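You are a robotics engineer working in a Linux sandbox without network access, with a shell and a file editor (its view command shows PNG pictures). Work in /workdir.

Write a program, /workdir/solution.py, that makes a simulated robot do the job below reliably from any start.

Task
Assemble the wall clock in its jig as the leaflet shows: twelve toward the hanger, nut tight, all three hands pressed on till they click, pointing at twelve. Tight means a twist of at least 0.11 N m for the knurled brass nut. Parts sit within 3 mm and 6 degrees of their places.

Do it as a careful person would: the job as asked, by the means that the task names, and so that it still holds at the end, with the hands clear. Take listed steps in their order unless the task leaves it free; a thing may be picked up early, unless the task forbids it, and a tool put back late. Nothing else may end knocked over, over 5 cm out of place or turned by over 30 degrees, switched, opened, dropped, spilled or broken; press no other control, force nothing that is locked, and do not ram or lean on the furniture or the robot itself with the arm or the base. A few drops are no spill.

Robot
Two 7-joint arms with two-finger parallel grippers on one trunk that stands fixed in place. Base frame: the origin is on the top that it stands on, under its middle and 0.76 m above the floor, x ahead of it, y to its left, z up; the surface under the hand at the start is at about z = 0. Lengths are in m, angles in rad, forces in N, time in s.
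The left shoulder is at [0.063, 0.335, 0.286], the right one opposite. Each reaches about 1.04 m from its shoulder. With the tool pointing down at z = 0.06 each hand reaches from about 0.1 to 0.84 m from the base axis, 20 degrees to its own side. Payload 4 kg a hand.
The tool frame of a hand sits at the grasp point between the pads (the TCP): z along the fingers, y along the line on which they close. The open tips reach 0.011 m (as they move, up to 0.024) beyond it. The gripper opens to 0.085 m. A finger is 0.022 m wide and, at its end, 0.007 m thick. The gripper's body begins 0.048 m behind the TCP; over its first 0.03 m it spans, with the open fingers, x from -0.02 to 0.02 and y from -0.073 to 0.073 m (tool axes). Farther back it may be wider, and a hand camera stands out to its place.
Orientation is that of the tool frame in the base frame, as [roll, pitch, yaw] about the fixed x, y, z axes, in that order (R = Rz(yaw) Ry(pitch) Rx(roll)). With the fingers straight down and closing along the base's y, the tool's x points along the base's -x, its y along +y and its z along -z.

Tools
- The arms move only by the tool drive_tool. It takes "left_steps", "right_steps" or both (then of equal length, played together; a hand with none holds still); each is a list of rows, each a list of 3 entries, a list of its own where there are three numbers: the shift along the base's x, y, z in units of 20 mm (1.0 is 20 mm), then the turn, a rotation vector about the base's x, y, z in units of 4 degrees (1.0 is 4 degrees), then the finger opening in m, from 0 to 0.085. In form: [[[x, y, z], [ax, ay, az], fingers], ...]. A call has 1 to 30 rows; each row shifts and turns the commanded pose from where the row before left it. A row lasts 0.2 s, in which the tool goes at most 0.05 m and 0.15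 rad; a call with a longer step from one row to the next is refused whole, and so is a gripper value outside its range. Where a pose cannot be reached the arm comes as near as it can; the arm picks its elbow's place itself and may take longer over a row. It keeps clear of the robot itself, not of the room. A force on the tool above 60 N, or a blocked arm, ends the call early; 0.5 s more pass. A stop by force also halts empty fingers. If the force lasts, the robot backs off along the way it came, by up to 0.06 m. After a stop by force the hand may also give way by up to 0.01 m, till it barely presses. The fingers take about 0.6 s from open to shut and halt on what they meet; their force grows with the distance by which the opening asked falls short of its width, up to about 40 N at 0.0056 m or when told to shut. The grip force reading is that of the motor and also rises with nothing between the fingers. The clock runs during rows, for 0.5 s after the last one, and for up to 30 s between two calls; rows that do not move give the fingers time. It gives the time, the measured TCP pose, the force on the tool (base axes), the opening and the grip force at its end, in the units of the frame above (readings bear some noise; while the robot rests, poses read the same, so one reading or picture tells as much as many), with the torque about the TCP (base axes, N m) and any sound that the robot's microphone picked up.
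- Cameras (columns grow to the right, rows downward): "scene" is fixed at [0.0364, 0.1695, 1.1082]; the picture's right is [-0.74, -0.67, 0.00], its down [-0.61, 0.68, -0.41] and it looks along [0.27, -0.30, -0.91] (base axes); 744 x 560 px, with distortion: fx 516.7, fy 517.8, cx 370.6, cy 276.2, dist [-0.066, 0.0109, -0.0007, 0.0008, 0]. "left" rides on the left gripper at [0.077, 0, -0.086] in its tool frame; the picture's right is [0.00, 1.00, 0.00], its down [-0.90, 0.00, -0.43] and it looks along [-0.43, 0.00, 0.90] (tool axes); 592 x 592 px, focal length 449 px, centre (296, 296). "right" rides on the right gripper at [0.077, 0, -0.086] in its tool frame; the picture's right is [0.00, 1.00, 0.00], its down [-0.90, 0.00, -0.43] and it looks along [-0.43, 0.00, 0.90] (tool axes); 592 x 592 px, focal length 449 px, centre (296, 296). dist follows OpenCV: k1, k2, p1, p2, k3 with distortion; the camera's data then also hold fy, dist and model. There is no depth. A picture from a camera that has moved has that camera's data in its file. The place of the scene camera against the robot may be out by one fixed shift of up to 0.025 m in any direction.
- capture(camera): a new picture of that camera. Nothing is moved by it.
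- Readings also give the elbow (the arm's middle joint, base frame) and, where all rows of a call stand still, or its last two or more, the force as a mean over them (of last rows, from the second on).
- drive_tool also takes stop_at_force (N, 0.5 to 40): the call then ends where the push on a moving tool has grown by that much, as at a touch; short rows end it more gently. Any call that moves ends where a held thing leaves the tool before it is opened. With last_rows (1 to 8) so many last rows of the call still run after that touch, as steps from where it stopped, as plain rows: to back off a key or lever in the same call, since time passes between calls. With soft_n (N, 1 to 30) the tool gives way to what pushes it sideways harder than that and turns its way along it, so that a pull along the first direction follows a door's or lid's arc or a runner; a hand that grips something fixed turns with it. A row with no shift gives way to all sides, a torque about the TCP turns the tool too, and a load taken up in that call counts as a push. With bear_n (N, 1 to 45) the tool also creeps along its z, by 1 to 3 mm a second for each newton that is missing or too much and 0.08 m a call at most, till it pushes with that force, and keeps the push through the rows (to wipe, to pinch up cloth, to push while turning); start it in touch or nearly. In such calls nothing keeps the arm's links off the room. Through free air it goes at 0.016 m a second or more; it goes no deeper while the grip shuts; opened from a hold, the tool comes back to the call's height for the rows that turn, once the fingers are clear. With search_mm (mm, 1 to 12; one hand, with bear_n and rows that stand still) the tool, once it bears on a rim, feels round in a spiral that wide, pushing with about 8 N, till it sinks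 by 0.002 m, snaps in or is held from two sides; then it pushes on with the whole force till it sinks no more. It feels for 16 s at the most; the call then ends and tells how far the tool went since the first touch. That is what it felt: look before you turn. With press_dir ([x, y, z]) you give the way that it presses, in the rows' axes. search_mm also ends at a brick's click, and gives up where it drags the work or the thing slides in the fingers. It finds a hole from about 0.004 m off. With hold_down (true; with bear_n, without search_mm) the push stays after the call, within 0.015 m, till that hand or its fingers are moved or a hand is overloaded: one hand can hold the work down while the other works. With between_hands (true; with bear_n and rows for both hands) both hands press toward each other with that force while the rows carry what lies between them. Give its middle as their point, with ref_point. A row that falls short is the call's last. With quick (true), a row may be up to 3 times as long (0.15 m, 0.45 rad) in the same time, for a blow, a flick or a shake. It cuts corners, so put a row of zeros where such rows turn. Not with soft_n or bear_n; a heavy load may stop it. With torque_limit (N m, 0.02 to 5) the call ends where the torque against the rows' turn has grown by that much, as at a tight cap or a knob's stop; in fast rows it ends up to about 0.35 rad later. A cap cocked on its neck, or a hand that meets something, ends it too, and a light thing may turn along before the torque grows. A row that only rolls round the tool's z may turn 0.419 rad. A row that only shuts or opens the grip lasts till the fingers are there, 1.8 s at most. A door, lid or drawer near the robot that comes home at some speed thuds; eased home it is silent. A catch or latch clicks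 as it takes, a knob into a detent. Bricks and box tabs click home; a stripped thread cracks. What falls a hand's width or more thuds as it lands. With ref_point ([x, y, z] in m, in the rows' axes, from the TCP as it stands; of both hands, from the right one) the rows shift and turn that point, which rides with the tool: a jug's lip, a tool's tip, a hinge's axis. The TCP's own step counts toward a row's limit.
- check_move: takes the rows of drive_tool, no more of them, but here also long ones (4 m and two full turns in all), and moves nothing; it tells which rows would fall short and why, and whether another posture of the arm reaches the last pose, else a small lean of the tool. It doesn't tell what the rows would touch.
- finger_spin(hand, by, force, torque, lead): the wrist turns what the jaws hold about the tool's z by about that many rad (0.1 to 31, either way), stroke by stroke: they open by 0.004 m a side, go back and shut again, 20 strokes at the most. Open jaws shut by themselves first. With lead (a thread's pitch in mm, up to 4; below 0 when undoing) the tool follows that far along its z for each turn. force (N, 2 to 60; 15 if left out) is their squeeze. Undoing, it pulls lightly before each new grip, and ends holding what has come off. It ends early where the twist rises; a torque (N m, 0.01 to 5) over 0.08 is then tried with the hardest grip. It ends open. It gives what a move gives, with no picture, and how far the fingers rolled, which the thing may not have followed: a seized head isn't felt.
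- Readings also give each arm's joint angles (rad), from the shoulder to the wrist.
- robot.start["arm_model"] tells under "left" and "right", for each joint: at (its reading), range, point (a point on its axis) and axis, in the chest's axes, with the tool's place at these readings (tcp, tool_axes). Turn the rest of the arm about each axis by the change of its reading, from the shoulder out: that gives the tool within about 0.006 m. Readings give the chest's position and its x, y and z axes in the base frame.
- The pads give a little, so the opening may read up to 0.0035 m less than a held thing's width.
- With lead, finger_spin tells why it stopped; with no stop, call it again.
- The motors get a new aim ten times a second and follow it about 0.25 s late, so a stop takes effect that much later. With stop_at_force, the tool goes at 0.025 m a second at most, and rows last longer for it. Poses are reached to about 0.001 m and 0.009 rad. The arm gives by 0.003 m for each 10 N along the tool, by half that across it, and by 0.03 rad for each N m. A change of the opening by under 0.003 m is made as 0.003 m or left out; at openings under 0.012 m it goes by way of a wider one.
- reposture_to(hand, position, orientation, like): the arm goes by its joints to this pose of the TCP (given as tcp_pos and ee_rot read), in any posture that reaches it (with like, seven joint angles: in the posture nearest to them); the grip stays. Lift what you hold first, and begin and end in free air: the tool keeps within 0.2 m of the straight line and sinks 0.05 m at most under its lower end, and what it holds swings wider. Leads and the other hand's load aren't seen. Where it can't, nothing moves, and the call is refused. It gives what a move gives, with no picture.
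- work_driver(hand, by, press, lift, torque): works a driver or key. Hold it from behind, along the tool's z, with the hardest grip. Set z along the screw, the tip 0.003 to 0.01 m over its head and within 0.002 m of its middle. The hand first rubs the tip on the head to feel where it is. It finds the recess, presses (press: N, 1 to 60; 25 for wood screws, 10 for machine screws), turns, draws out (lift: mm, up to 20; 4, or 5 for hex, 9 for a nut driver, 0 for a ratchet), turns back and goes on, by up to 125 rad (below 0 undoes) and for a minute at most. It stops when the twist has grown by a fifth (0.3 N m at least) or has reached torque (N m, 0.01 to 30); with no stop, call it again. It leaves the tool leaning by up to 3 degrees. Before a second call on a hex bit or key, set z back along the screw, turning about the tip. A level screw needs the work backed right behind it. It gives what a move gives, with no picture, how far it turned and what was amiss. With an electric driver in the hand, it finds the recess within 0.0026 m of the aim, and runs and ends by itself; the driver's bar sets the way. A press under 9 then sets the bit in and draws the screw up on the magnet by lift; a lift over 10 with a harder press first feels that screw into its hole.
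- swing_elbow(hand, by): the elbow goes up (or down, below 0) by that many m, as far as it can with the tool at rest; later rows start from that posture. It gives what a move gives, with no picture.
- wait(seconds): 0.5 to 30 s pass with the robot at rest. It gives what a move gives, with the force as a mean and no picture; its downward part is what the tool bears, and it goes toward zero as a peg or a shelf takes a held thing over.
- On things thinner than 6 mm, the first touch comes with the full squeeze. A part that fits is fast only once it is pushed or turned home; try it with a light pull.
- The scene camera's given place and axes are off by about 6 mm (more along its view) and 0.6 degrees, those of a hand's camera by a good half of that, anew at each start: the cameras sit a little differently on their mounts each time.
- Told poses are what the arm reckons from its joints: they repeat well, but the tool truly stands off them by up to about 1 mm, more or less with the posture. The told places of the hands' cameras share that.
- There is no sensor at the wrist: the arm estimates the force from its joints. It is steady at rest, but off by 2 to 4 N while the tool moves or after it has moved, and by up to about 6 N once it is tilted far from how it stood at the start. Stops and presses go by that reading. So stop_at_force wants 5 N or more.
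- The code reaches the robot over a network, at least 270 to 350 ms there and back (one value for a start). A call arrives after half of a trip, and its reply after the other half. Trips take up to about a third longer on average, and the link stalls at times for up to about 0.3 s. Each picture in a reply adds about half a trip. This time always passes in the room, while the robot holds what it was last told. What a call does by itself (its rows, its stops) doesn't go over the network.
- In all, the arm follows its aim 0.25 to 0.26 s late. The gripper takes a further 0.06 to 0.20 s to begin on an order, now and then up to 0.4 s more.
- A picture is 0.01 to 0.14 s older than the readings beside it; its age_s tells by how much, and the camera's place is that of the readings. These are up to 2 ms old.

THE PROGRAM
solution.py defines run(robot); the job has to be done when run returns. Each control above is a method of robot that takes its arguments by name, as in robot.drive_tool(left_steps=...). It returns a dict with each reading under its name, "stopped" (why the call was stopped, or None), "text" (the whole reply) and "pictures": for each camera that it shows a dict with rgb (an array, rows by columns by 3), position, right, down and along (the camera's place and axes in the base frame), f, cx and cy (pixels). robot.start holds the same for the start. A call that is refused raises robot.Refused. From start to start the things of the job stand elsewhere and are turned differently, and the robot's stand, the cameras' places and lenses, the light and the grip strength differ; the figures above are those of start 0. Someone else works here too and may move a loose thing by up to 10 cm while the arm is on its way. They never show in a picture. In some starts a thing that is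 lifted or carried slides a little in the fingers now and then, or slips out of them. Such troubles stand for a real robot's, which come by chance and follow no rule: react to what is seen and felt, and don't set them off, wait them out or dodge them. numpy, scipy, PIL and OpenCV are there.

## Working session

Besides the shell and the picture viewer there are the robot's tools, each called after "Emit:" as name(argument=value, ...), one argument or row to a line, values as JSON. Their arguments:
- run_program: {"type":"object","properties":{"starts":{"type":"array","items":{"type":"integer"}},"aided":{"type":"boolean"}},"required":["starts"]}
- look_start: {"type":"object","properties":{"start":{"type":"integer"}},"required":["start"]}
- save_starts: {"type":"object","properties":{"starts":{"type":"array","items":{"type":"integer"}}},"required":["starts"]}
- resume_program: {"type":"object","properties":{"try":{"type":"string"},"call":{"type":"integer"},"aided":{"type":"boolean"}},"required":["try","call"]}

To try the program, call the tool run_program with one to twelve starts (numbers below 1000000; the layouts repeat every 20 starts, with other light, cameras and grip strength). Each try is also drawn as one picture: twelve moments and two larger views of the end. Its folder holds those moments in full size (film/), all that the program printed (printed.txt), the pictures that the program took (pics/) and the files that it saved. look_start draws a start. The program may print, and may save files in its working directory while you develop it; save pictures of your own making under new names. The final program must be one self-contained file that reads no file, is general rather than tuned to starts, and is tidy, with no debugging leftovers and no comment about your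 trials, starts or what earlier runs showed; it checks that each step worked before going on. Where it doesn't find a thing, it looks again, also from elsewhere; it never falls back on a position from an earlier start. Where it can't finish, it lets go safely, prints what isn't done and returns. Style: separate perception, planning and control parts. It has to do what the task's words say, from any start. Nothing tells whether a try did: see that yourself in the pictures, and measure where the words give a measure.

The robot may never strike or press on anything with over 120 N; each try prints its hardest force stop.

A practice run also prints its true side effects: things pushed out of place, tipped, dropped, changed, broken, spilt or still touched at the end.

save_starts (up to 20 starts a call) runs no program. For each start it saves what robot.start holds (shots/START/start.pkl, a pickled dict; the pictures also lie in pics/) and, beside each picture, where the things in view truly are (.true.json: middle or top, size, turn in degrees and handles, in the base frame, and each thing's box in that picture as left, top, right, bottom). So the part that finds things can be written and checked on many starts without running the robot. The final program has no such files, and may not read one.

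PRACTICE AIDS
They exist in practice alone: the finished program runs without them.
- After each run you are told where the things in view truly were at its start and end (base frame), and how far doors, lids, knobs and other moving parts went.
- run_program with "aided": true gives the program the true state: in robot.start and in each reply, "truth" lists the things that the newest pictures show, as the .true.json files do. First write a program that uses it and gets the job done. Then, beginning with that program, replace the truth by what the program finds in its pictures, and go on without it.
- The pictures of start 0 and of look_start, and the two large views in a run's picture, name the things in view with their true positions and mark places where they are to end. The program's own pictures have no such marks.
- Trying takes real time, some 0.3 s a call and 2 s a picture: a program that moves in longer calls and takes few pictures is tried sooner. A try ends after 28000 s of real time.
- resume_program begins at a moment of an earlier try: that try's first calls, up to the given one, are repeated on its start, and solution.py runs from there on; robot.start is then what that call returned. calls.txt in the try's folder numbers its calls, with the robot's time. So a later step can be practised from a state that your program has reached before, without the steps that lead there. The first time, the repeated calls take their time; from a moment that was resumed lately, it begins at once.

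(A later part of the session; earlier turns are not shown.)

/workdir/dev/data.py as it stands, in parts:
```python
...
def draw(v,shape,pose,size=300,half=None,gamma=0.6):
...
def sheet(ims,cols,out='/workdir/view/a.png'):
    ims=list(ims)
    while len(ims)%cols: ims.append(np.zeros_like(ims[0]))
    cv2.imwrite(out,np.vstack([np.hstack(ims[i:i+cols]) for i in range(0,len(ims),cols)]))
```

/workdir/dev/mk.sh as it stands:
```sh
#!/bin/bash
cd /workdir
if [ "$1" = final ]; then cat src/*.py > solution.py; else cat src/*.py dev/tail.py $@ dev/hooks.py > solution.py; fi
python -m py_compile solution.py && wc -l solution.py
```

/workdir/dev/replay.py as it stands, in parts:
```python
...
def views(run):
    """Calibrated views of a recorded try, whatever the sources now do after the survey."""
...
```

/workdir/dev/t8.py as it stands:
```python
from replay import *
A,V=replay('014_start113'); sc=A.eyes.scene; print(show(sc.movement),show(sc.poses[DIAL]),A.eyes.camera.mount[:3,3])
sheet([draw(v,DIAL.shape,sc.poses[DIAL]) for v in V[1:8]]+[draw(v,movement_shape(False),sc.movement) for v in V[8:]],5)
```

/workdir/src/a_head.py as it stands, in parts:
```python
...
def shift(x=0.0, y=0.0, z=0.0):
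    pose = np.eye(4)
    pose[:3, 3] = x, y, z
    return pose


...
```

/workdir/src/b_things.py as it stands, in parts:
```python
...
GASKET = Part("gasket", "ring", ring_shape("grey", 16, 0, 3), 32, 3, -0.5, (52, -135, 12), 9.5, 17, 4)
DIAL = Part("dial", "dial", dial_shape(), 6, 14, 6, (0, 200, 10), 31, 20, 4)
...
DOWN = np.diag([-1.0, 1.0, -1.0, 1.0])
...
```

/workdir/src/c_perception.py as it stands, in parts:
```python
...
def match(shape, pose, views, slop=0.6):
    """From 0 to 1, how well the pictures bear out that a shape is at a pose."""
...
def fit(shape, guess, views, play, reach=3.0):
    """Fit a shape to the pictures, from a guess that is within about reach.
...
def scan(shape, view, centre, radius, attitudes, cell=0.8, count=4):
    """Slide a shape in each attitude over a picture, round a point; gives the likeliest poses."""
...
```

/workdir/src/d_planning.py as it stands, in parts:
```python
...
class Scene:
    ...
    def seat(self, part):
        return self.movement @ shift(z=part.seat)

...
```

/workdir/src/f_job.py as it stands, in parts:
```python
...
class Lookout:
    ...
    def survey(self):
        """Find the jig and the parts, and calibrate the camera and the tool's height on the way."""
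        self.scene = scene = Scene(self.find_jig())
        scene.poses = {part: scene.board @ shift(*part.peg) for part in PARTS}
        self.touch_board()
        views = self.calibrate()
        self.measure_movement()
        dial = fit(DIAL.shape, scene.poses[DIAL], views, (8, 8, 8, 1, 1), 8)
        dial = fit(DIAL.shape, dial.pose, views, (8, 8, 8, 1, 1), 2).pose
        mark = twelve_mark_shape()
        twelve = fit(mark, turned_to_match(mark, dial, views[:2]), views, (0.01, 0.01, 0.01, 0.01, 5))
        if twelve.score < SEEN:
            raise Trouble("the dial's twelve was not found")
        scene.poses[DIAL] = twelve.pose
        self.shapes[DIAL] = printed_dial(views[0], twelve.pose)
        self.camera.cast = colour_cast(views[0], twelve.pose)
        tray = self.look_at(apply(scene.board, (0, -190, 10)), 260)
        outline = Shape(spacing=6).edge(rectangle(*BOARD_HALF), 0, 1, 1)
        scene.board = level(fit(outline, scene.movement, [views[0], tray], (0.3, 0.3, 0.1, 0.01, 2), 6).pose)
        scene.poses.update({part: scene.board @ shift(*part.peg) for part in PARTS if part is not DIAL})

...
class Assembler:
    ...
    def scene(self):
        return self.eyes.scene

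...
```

View /workdir/view/a.png

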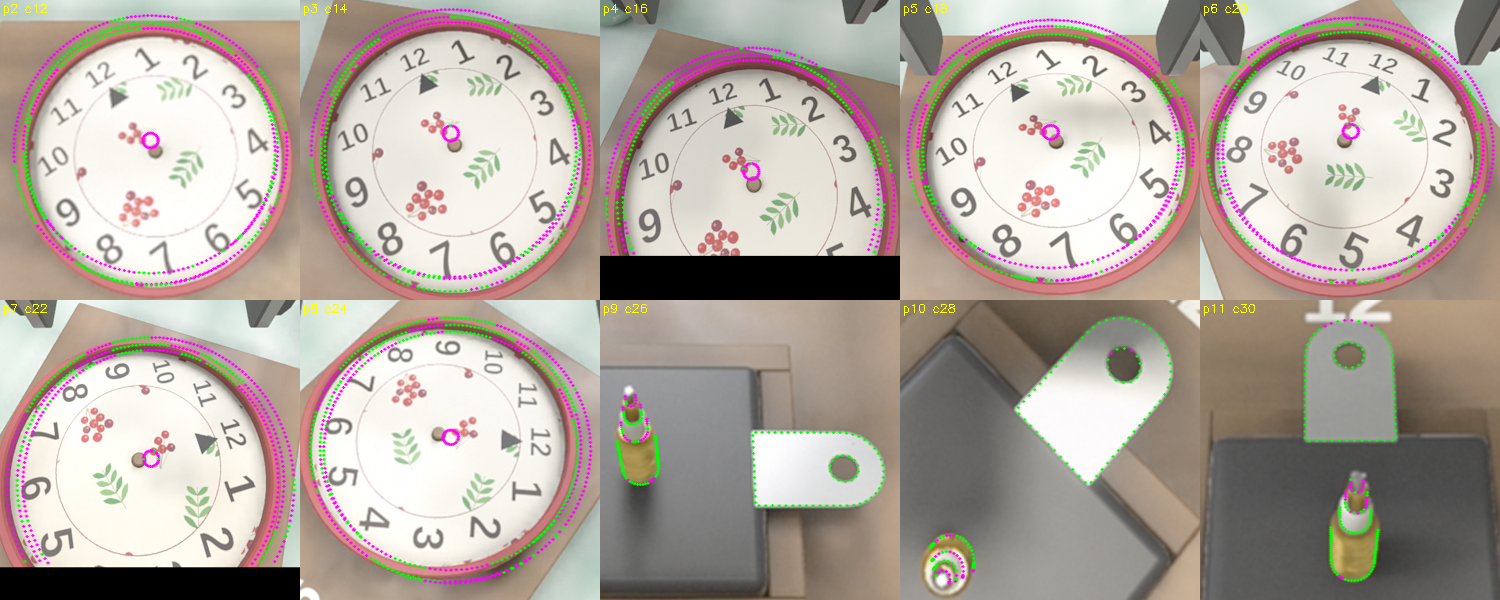

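```bash
cd /workdir; python - <<'E'
s=open('src/f_job.py').read()
s=s.replace('''        dial = fit(DIAL.shape, scene.poses[DIAL], views, (8, 8, 8, 1, 1), 8)
        dial = fit(DIAL.shape, dial.pose, views, (8, 8, 8, 1, 1), 2).pose
''','''        dial = scan(DIAL.shape, views[0], scene.poses[DIAL][:3, 3], 20, [np.eye(4)], 0.8, 1)[0]
        dial = fit(DIAL.shape, dial, views, (2, 2, 2, 1, 1), 1.5).pose
''')
open('src/f_job.py','w').write(s)
E
python dev/t8.py; dev/mk.sh
```

```text
replay ended: Setback('the arm fell short')
[305.2  28.1  40. ] tilt [0. 0.] hd -0.1 [305.1 228.4  50.3] tilt [0.3 0. ] hd 34.8 [ 81.1  -1.2 -93.1]
1449 solution.py
```

Emit:
run_program(
  starts=[113],
  aided=true,
)

```text
start 113: the program ran to its end; ended at 226 s after 134 calls; force stops 0; side effects: none; picture: runs/015_start113/film.png
truly, at the start (base frame, m): rubber gasket middle [0.357, -0.105, 0.054], turned -90.0 degrees; berry clock dial middle [0.305, 0.23, 0.057], turned -55.0 degrees; steel washer middle [0.357, -0.17, 0.053], turned -90.0 degrees; knurled brass nut middle [0.357, -0.232, 0.054], turned -90.0 degrees; hour hand middle [0.261, -0.105, 0.057], turned -90.0 degrees; minute hand middle [0.271, -0.169, 0.057], turned -90.0 degrees; second hand middle [0.272, -0.232, 0.058], turned -90.0 degrees; drying box plug middle [0.42, -0.548, 0.16], turned -180.0 degrees; press screw middle [0.72, 0.22, 0.203], turned to 0.0 degrees (shut 0.0, open 1620.0); drying box door middle [0.501, -0.176, 0.127], turned to 0.0 degrees (shut 0.0, open 110.0); leaflet middle [0.63, -0.215, 0.373], turned -90.0 degrees; press ram middle [0.72, 0.2, 0.101], slid to 0.0 (shut 0.0, open 0.036); press plate middle [0.72, 0.2, 0.069], slid to -0.0 (shut 0.0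, open 0.014); drying box knob middle [0.494, -0.354, 0.08], turned to -35.0 degrees (shut -35.0, open 35.0); clock movement middle [0.318, 0.03, 0.066], turned -90.0 degrees; clock work board middle [0.305, 0.03, 0.03], turned -90.0 degrees
truly, at the end (base frame, m): rubber gasket middle [0.305, 0.029, 0.059], turned -90.0 degrees; berry clock dial middle [0.305, 0.23, 0.057], turned -55.0 degrees; knurled brass nut middle [0.357, -0.232, 0.054], turned -90.0 degrees; hour hand middle [0.261, -0.105, 0.057], turned -90.0 degrees; minute hand middle [0.271, -0.169, 0.057], turned -90.0 degrees; second hand middle [0.272, -0.232, 0.058], turned -90.0 degrees; clock movement middle [0.318, 0.03, 0.066], turned -90.0 degrees; clock work board middle [0.305, 0.03, 0.03], turned -90.0 degrees; leaflet middle [0.63, -0.215, 0.373], turned -90.0 degrees; drying box door middle [0.501, -0.176, 0.127], turned to 0.0 degrees (shut 0.0, open 110.0)
truly, parts that move: press screw turns from 0 (shut) to 1620 (open) degrees: 0 at the start, 0 to 0 on the way, 0 at the end; drying box door turns from 0 (shut) to 110 (open) degrees: 0 at the start, 0 to 0 on the way, 0 at the end; press ram slides from 0 (shut) to 36 (open) mm: 0 at the start, 0 to 0 on the way, 0 at the end; press plate slides from 0 (shut) to 14 (open) mm: -0 at the start, -0 to -0 on the way, -0 at the end; drying box knob turns from -35 (shut) to 35 (open) degrees: -35 at the start, -35 to -35 on the way, -35 at the end
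 p30]  confirm gasket 2 None  TRUE [305.  29.] z57 h0 t0
gasket: it is no longer where it was; trying again
[166 c93 p31]  confirm gasket 1 [314.2  -0.9  58.8] t[35. 90.] h131.8 0.69  TRUE [305.  29.] z57 h0 t0
[166 c93 p31]  grasp gasket (array([314.2,   0.6,  81.6]), array([-20.,   0.,  -0.]), 'cost 8.2 open 17 spare 8.0', array([0. , 0. , 1.5]), np.True_)
[169 c95 p32]  confirm gasket 2 None  TRUE [305.  29.] z57 h0 t0
gasket: it is no longer where it was; trying again
[176 c100 p33]  confirm gasket 1 [314.9  -1.   56.8] t[-105.   90.] h-110.4 0.67  TRUE [305.  29.] z57 h0 t0
[176 c100 p33]  grasp gasket (array([314.9,   0.5,  80.3]), array([-20.,   0.,  -0.]), 'cost 8.6 open 17 spare 7.2', array([0. , 0. , 1.5]), np.True_)
[178 c102 p34]  confirm gasket 2 None  TRUE [305.  29.] z57 h0 t0
gasket: it is no longer where it was; trying again
[186 c107 p35]  confirm gasket 1 [315.6  -1.   54.7] t[-121.   90.] h-102.1 0.66  TRUE [305.  29.] z57 h0 t0
[186 c107 p35]  grasp gasket (array([315.6,   0.5,  80.3]), array([-10.,   0.,  -0.]), 'cost 9.5 open 17 spare 5.2', array([0. , 0. , 1.5]), np.True_)
[188 c109 p36]  confirm gasket 2 None  TRUE [305.  29.] z57 h0 t0
gasket: it is no longer where it was; trying again
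[196 c114 p37]  confirm gasket 1 [315.1  -1.   56.6] t[-75.  90.] h131.2 0.66  TRUE [305.  29.] z57 h0 t0
[196 c114 p37]  grasp gasket (array([315.1,   0.5,  80.3]), array([-20.,   0.,  -0.]), 'cost 8.6 open 17 spare 7.1', array([0. , 0. , 1.5]), np.True_)
[198 c116 p38]  confirm gasket 2 None  TRUE [305.  29.] z57 h0 t0
gasket: it is no longer where it was; trying again
[205 c121 p39]  confirm gasket 1 [314.   -1.1  58.5] t[-113.   90.] h-106.1 0.65  TRUE [305.  29.] z57 h0 t0
[205 c121 p39]  grasp gasket (array([314. ,   0.4,  81.3]), array([-20.,   0.,  -0.]), 'cost 8.2 open 17 spare 8.0', array([0. , 0. , 1.5]), np.True_)
[208 c123 p40]  confirm gasket 2 None  TRUE [305.  29.] z57 h0 t0
gasket: it is no longer where it was; trying again
[215 c128 p41]  confirm gasket 1 [315.   -1.1  56.4] t[-118.   90.] h-113.8 0.67  TRUE [305.  29.] z57 h0 t0
[215 c128 p41]  grasp gasket (array([315. ,   0.4,  80.3]), array([-20.,   0.,  -0.]), 'cost 8.7 open 17 spare 6.9', array([0. , 0. , 1.5]), np.True_)
[218 c130 p42]  confirm gasket 2 None  TRUE [305.  29.] z57 h0 t0
gasket: it is no longer where it was; trying again
Stopped: the gasket could not be fitted
Not fitted: gasket, dial, washer, nut, hour hand, minute hand, second hand
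[225 c134 p42] end cpu 40
```

```bash
cd /workdir; head -16 runs/015_start113/printed.txt | cut -c1-260; cat > dev/t8.py <<'E'
from replay import *
A,get=views('015_start113'); sc=A.eyes.scene
ims=[]
for k in range(13,25):
    v=get(k); T=sc.seat(GASKET) if k>16 else sc.poses[GASKET]
    if k in(15,16): T=v.tool@DOWN; T=T@shift(z=-22.4)
    r=fit(GASKET.shape,T,[v],(2,2,.7,2,6),2.5); print(k,'%.2f %.2f'%(match(GASKET.shape,T,[v]),r.score)); ims.append(draw(v,GASKET.shape,T))
sheet(ims,6)
E
python dev/t8.py
```

```text
[14 c6 p1]   feel 5 short 11.9 F [-0.9, 0.7, 0.9]
[17 c8 p1]   feel 5 short 12.0 F [-0.7, 0.1, 0.5]
[61 c32 p12] survey mov [305.2  28.1  40. ] t[0. 0.] h-0.0 board h0.03 datum 0.07 mount [ 4.6 -1.1 -6.9] off [ 0.  -1.7 -0.2] cast [2.5 5.6]
[65 c34 p13]  confirm gasket 1 [ 356.6 -107.    52.7] t[ 0. -0.] h0.1 0.63  TRUE [ 357. -105.] z52 h0 t0
[74 c41 p15]  held gasket [-0.8 -0.4 -0.1] [ 3.9 -0.7 -0.1]  TRUE [ 357. -106.] z61 h0 t5
[85 c45 p16]   feel 5 short 2.1 F [-0.7, 1.0, 2.0]
[90 c49 p17]  confirm gasket 1 None  TRUE [305.  29.] z57 h0 t0
[111 c57 p21]  inspect gasket [313.2  -0.8  59.5] t[ 9. 90.] h102.0 0.38  TRUE [305.  29.] z57 h0 t0
[111 c57 p21]  grasp gasket (array([313.2,   0.7,  82.3]), array([-20.,   0.,  -0.]), 'cost 8.2 open 17 spare 8.0', array([0. , 0. , 1.5]), np.True_)
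[120 c60 p22]  confirm gasket 4 None  TRUE [305.  29.] z57 h0 t0
gasket: it is no longer where it was; trying again
[127 c65 p23]  confirm gasket 1 [313.   -1.2  61.4] t[-118.   90.] h-117.0 0.64  TRUE [305.  29.] z57 h0 t0
[127 c65 p23]  grasp gasket (array([313. ,   0.3,  84.2]), array([-20.,   0.,  -0.]), 'cost 8.2 open 17 spare 8.0', array([0. , 0. , 1.5]), np.True_)
[130 c67 p24]  confirm gasket 2 None  TRUE [305.  29.] z57 h0 t0
gasket: it is no longer where it was; trying again
[136 c72 p25]  confirm gasket 1 [313.9  -1.1  59.3] t[47. 90.] h113.3 0.66  TRUE [305.  29.] z57 h0 t0
13 0.62 0.63
14 0.55 0.60
15 0.23 0.57
16 0.26 0.57
17 0.22 0.30
18 0.17 0.25
19 0.27 0.49
20 0.40 0.51
21 0.39 0.55
22 0.28 0.38
23 0.18 0.46
24 0.26 0.36
```

View /workdir/view/a.png

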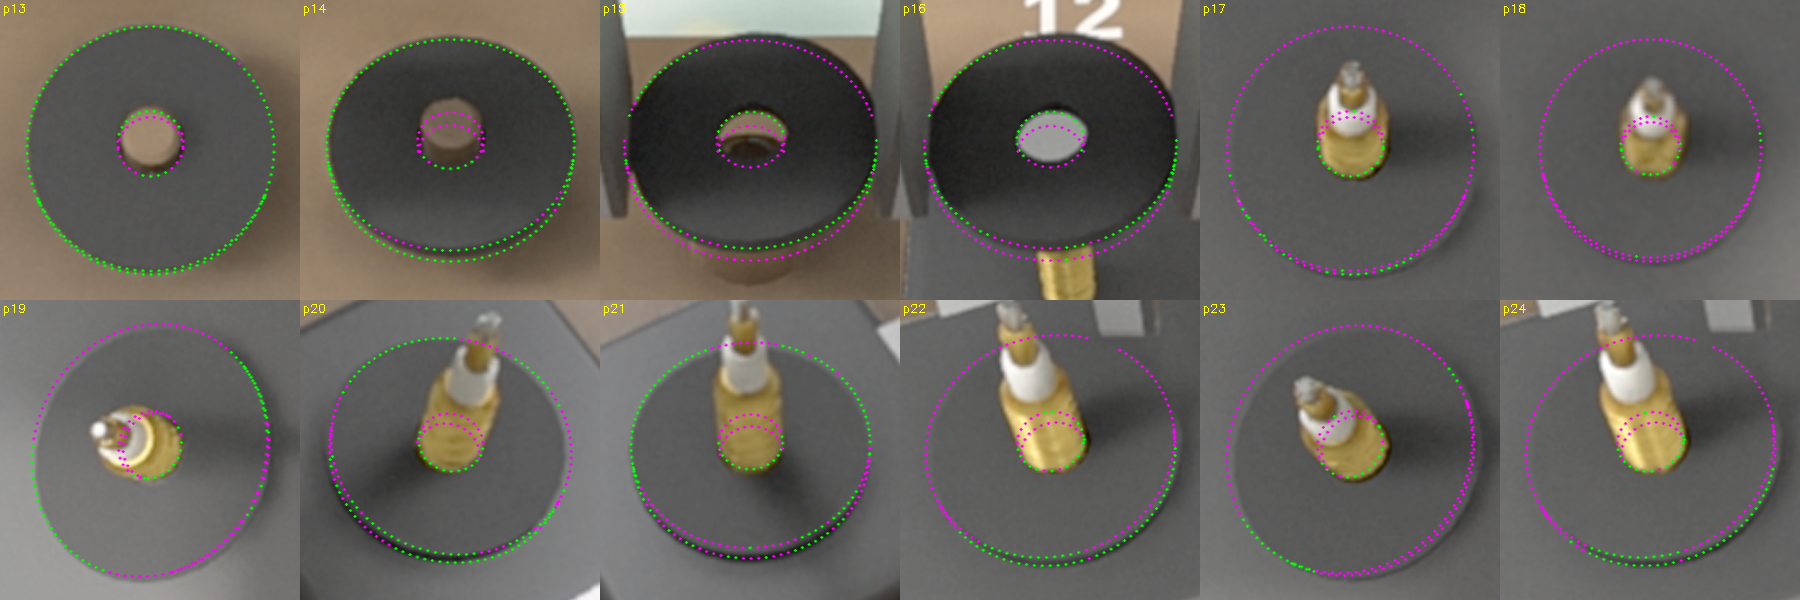

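```bash
cd /workdir && wc -l src/*.py dev/*.py && cat src/a_head.py src/b_things.py
```

```text
    75 src/a_head.py
   213 src/b_things.py
   323 src/c_perception.py
   243 src/d_planning.py
   134 src/e_control.py
   410 src/f_job.py
    47 dev/aid1.py
    26 dev/aid2.py
    26 dev/aid3.py
    28 dev/aid4.py
    10 dev/ba0.py
    53 dev/ba1.py
    36 dev/base.py
    57 dev/base2.py
    57 dev/cal_test.py
    42 dev/data.py
    35 dev/geo.py
    28 dev/geo2.py
    15 dev/hooks.py
    18 dev/mont.py
    38 dev/replay.py
   149 dev/skel.py
    16 dev/t1.py
    27 dev/t2.py
    15 dev/t3.py
     6 dev/t4.py
    28 dev/t5.py
    23 dev/t6.py
    16 dev/t7.py
     8 dev/t8.py
    36 dev/tail.py
  2238 total
"""Assemble the wall clock in its jig with the left arm.

Lengths are in mm and angles in rad; a pose is a 4 x 4 matrix in the base frame.
The file has five parts: the things, perception, planning, control and the job.
"""
import itertools
from dataclasses import dataclass

import cv2
import numpy as np
from scipy.optimize import least_squares
from scipy.spatial.transform import Rotation

DEGREE = np.pi / 180
UP = np.array([0.0, 0.0, 1.0])


class Trouble(Exception):
    """The job cannot go on."""


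def shift(x=0.0, y=0.0, z=0.0):
    pose = np.eye(4)
    pose[:3, 3] = x, y, z
    return pose


def turn(x=0.0, y=0.0, z=0.0):
    pose = np.eye(4)
    pose[:3, :3] = Rotation.from_rotvec([x, y, z]).as_matrix()
    return pose


def inverse(pose):
    return np.linalg.inv(pose)


def apply(pose, points):
    return np.asarray(points, float) @ pose[:3, :3].T + pose[:3, 3]


def unit(vectors):
    return vectors / (np.linalg.norm(vectors, axis=-1, keepdims=True) + 1e-12)


def nudged(pose, step):
    """The pose shifted by step[:3] and turned about its own origin by step[3:], in base axes."""
    moved = turn(*step[3:]) @ pose
    moved[:3, 3] = pose[:3, 3] + step[:3]
    return moved


def step_between(start, end):
    """The step that nudges one pose into the other."""
    spin = Rotation.from_matrix(end[:3, :3] @ start[:3, :3].T).as_rotvec()
    return np.r_[end[:3, 3] - start[:3, 3], spin]


def heading(pose):
    return np.arctan2(pose[1, 0], pose[0, 0])


def tilt(pose):
    return np.arccos(np.clip(pose[2, 2], -1, 1))


def wrapped(angle):
    return (angle + np.pi) % (2 * np.pi) - np.pi


def level(pose):
    """The pose set upright, with its place and heading kept."""
    return shift(*pose[:3, 3]) @ turn(z=heading(pose))


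# ======================================================================================
# The things: shapes of the parts, the board and the gripper
# ======================================================================================

def circle(radius, start=0.0, end=2 * np.pi):
    angles = np.linspace(start, end, 49)
    return radius * np.c_[np.cos(angles), np.sin(angles)]


def rectangle(half_x, half_y):
    return np.array([(1, -1), (1, 1), (-1, 1), (-1, -1), (1, -1)]) * (half_x, half_y)


def mirrored(half):
    """An anticlockwise outline, from the (x, half width) pairs of one side."""
    half = np.array(half, float)
    return np.r_[half * (1, -1), half[::-1]]


def inside(outline, spacing):
    """A grid of the points within an outline."""
    low, high = outline.min(0), outline.max(0)
    grid = itertools.product(*[np.arange(a, b + 1e-6, spacing) for a, b in zip(low, high)])
    contour = outline.astype(np.float32)
    return np.array([p for p in grid if cv2.pointPolygonTest(contour, p, False) >= 0])


def at_height(points, z):
    return np.c_[points, np.full(len(points), float(z))]


class Shape:
    """A rigid thing as the edges that show in a picture, and points that show its colour."""

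    def __init__(self, colour=None, spacing=1.0):
        self.colour = colour
        self.spacing = spacing
        self.edges = np.zeros((0, 13))      # point, run, normals of its two faces, convex or not
        self.rings = np.zeros((0, 4))       # radius, height, radial and axial part of the normal
        self.core = np.zeros((0, 3))        # points within the thing
        self.skin = np.zeros((0, 3))        # points that cover it densely

    def edge(self, outline, z, facing=1, wall=0, convex=True):
        """Add an edge round a flat face; its wall looks outward (1), inward (-1) or isn't there."""
        along = np.r_[0, np.cumsum(np.linalg.norm(np.diff(outline, axis=0), axis=1))]
        marks = np.linspace(0, along[-1], int(np.ceil(along[-1] / self.spacing)) + 1)
        line = at_height(np.c_[np.interp(marks, along, outline[:, 0]),
                               np.interp(marks, along, outline[:, 1])], z)
        runs = np.diff(line, axis=0)
        faces = np.tile(facing * UP, (len(runs), 1))
        walls = wall * unit(np.cross(runs, UP)) if wall else faces
        rows = np.c_[line[:-1] + runs / 2, runs, faces, walls, np.full(len(runs), convex)]
        self.edges = np.r_[self.edges, rows]
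        return self

    def plate(self, outline, low, high):
        self.edge(outline, high, 1, 1).edge(outline, low, -1, 1)
        cover = inside(outline, 0.7)
        self.skin = np.r_[self.skin, at_height(cover, low), at_height(cover, high)]
        return self

    def round(self, profile):
        """Add a smooth surface round the z axis, from (radius, height) pairs going up."""
        profile = np.array(profile, float)
        runs = np.diff(profile, axis=0)
        self.rings = np.r_[self.rings, np.c_[profile[:-1] + runs / 2, runs[:, 1], -runs[:, 0]]]
        return self

    def tube(self, radius, low, high):
        return self.round([(radius, z) for z in np.linspace(low, high, int(high - low) + 1)])

    def hole(self, radius, low, high):
        wall = -1 if high - low < radius else 0
        return self.edge(circle(radius), high, 1, wall).edge(circle(radius), low, -1, wall)

    def coloured(self, points):
        self.core = np.r_[self.core, points]
        return self

    def contour(self, eye):
        """The edges seen from a point in the shape's frame: points, runs, how clearly they show."""
        sight = eye - self.edges[:, :3]
        seen = sum(((self.edges[:, k:k + 3] * sight).sum(1) > 0).astype(int) for k in (6, 9))
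        crease = (self.edges[:, 6:9] != self.edges[:, 9:12]).any(1)
        clearness = np.where(seen == 2, np.where(crease, 0.3, 1.0), seen * self.edges[:, 12])
        parts = [np.c_[self.edges[:, :6], clearness][clearness > 0]]
        radius, z, outward, upward = self.rings.T
        cosine = (radius * outward - (eye[2] - z) * upward) / (np.hypot(*eye[:2]) * outward + 1e-9)
        for side in (-1, 1):
            angle = np.arctan2(eye[1], eye[0]) + side * np.arccos(np.clip(cosine, -1, 1))
            c, s = np.cos(angle), np.sin(angle)
            points = np.c_[radius * c, radius * s, z]
            rays = unit(eye - points)
            across = unit(np.cross(np.c_[outward * c, outward * s, upward], rays))
            length = np.abs((np.c_[-upward * c, -upward * s, outward] * across).sum(1))
            runs = across * np.maximum(length, 0.1)[:, None]
            parts.append(np.c_[points, runs, np.ones(len(z))][np.abs(cosine) < 1])
        rows = np.concatenate(parts)
        return rows[:, :3], rows[:, 3:6], rows[:, 6]


def ring_shape(colour, radius, low, high):
    shape = Shape(colour).plate(circle(radius), low, high).tube(radius, low, high)
    return shape.hole(4.3, low, high).coloured(at_height(circle(radius / 2 + 2.15), (low + high) / 2))


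def hand_shape(colour, blade, hole=None):
    """A hand along x: a blade on a bored hub or, with no hole, on a domed cap."""
    shape = Shape(colour).plate(mirrored(blade), 4.5, 5.8)
    shape.edge(circle(7), 0, -1, 1).coloured(at_height(circle(4.8)[::3], 3))
    shape.coloured([(x, 0, 5) for x in np.arange(8, blade[-1][0] - 6, 1.5)])
    cover = inside(circle(7), 0.7)
    shape.skin = np.r_[shape.skin, at_height(cover, 0), at_height(cover, 6)]
    if hole is None:
        dome = [(7 * np.cos(a), 4.5 + 3.8 * np.sin(a)) for a in np.linspace(0, 1.4, 30)]
        return shape.tube(7, 0, 4.5).round(dome)
    gap = np.arcsin(blade[0][1] / 7)
    return shape.edge(circle(7, gap, 2 * np.pi - gap), 6, 1, 1).tube(7, 0, 6).hole(hole, 0, 6)


def dial_shape():
    """The dial's rim and hole; its twelve lies along x. The print is learnt from pictures."""
    shape = Shape("ivory").edge(circle(4.3), 5)
    shape.spacing = 2.5
    shape.edge(circle(75), 12.2, 1, 1).edge(circle(75), 0, -1, 1)
    shape.edge(circle(69.9), 12.2, 1, -1).edge(circle(69.9), 5, 1, -1, convex=False)
    cover = inside(circle(75), 0.7)
    shape.skin = np.r_[np.c_[cover, np.where(np.hypot(*cover.T) > 69.5, 14, 5)], at_height(cover[::7], 0)]
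    return shape.coloured(at_height(np.r_[circle(30), circle(48), circle(66)], 5))


def twelve_mark_shape():
    """The black triangle under the dial's twelve."""
    outline = np.array([(34.9, -6.3), (46.8, 0), (34.9, 6.3), (34.9, -6.3)])
    return Shape("grey").edge(outline, 5).coloured(at_height(circle(2) + (39, 0), 5))


def shaft_shape(above=0.0):
    """The stepped shaft as far as it stands free; heights count from the top of the board."""
    shape = Shape(spacing=0.6)
    for radius, low, high in [(4, 17, 33), (2.55, 36, 41), (1.7, 42, 47), (0.95, 48, 51)]:
        if high > above + 1:
            shape.tube(radius, max(low, above), high).edge(circle(radius), max(low, above), 1, 1, convex=False)
    return shape


def movement_shape(body):
    """The movement's shaft on the z axis and its hanger along x, with or without its body."""
    shape = shaft_shape()
    shape.colour, shape.spacing = "grey", 1.5
    if body:
        shape.edge(rectangle(28, 28), 14)
    end = circle(9, -np.pi / 2, np.pi / 2) + (45.7, 0)
    shape.edge(np.r_[[(25.5, -9)], end, [(25.5, 9), (25.5, -9)]], 17)
    shape.edge(circle(3.25) + (45.8, 0), 17)
    return shape.coloured(at_height(np.r_[circle(15), circle(22)], 17))


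@dataclass(eq=False)
class Part:
    """A loose part. Its origin is the middle of its hole, on its underside."""
    name: str
    kind: str
    shape: Shape
    width: float            # across, where it is gripped
    height: float           # of the wall that is gripped
    bite: float             # the fingertips' best height over its underside
    peg: tuple              # where it waits, in the board's frame
    foot: float             # radius of that peg's foot
    seat: float             # height of its underside over the board once it is on the shaft
    slack: float            # it is on the shaft when it gets within this of its seat


HOUR_BLADE = [(6, 3.5), (23.5, 3.1), (28.8, 7.5), (42, 0)]
MINUTE_BLADE = [(6.5, 2.8), (36, 2.2), (43.8, 5.2), (63, 0)]
SECOND_BLADE = [(6.7, 2.1), (64, 1.1)]

GASKET = Part("gasket", "ring", ring_shape("grey", 16, 0, 3), 32, 3, -0.5, (52, -135, 12), 9.5, 17, 4)
DIAL = Part("dial", "dial", dial_shape(), 6, 14, 6, (0, 200, 10), 31, 20, 4)
WASHER = Part("washer", "ring", ring_shape("grey", 11.1, 0.5, 1.5), 22, 2, -1, (52, -200, 12), 7, 25, 4)
NUT = Part("nut", "ring", ring_shape("yellow", 10, 0, 8), 20, 8, 2, (52, -262, 10), 7, 27, 8)
HOUR = Part("hour hand", "hand", hand_shape("grey", HOUR_BLADE, 2.8), 14, 6, 1.4, (-62, -135, 14), 5, 36, 5)
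MINUTE = Part("minute hand", "hand", hand_shape("yellow", MINUTE_BLADE, 1.8), 14, 6, 1.4, (-62, -199, 14), 5, 42, 5)
SECOND = Part("second hand", "hand", hand_shape("red", SECOND_BLADE), 14, 6, 1.4, (-62, -262, 14), 5, 48, 1.9)
PARTS = [GASKET, DIAL, WASHER, NUT, HOUR, MINUTE, SECOND]

BOARD_TOP = 40.0
BOARD_HALF = (90, 300)
SHAFT_TOP = 52.0

FULL_OPENING = 85.0
DOWN = np.diag([-1.0, 1.0, -1.0, 1.0])
CAMERA_MOUNT = shift(77, 0, -86.4) @ turn(y=-25.48 * DEGREE) @ turn(z=np.pi / 2)


def finger_reach(opening):
    """How far the fingertips stand beyond the tool's origin; they swing forward as they close."""
    return np.sqrt(57.5 ** 2 - (opening / 2 - 5.5) ** 2) - 33.6


def gripper_points(opening, sweep=0.0):
    """Points on the gripper's underside, with the room that each finger sweeps as it closes."""
    pad = itertools.product(np.linspace(-11, 11, 12), np.linspace(-sweep, 7, 6), [0])
    sides = itertools.product((-11, 11), (0, 7), range(3, 40, 4))
    rib = [(x, min(7 + 2.6 * rise, 12.5 + 0.5 * rise), rise + 1.5)
           for x in (-8, -4, 0, 4, 8) for rise in (1, *range(2, 41, 3))]
    links = itertools.product(range(-20, 21, 10), range(0, 41, 8), [42])
    x, out, rise = np.array([*pad, *sides, *rib, *links]).T
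    finger = np.c_[x, out + opening / 2, finger_reach(opening) - rise]
    camera = list(itertools.product((55, 100), (-45, 0, 45), [-70]))
    return np.r_[finger, finger * (1, -1, 1), camera]
```

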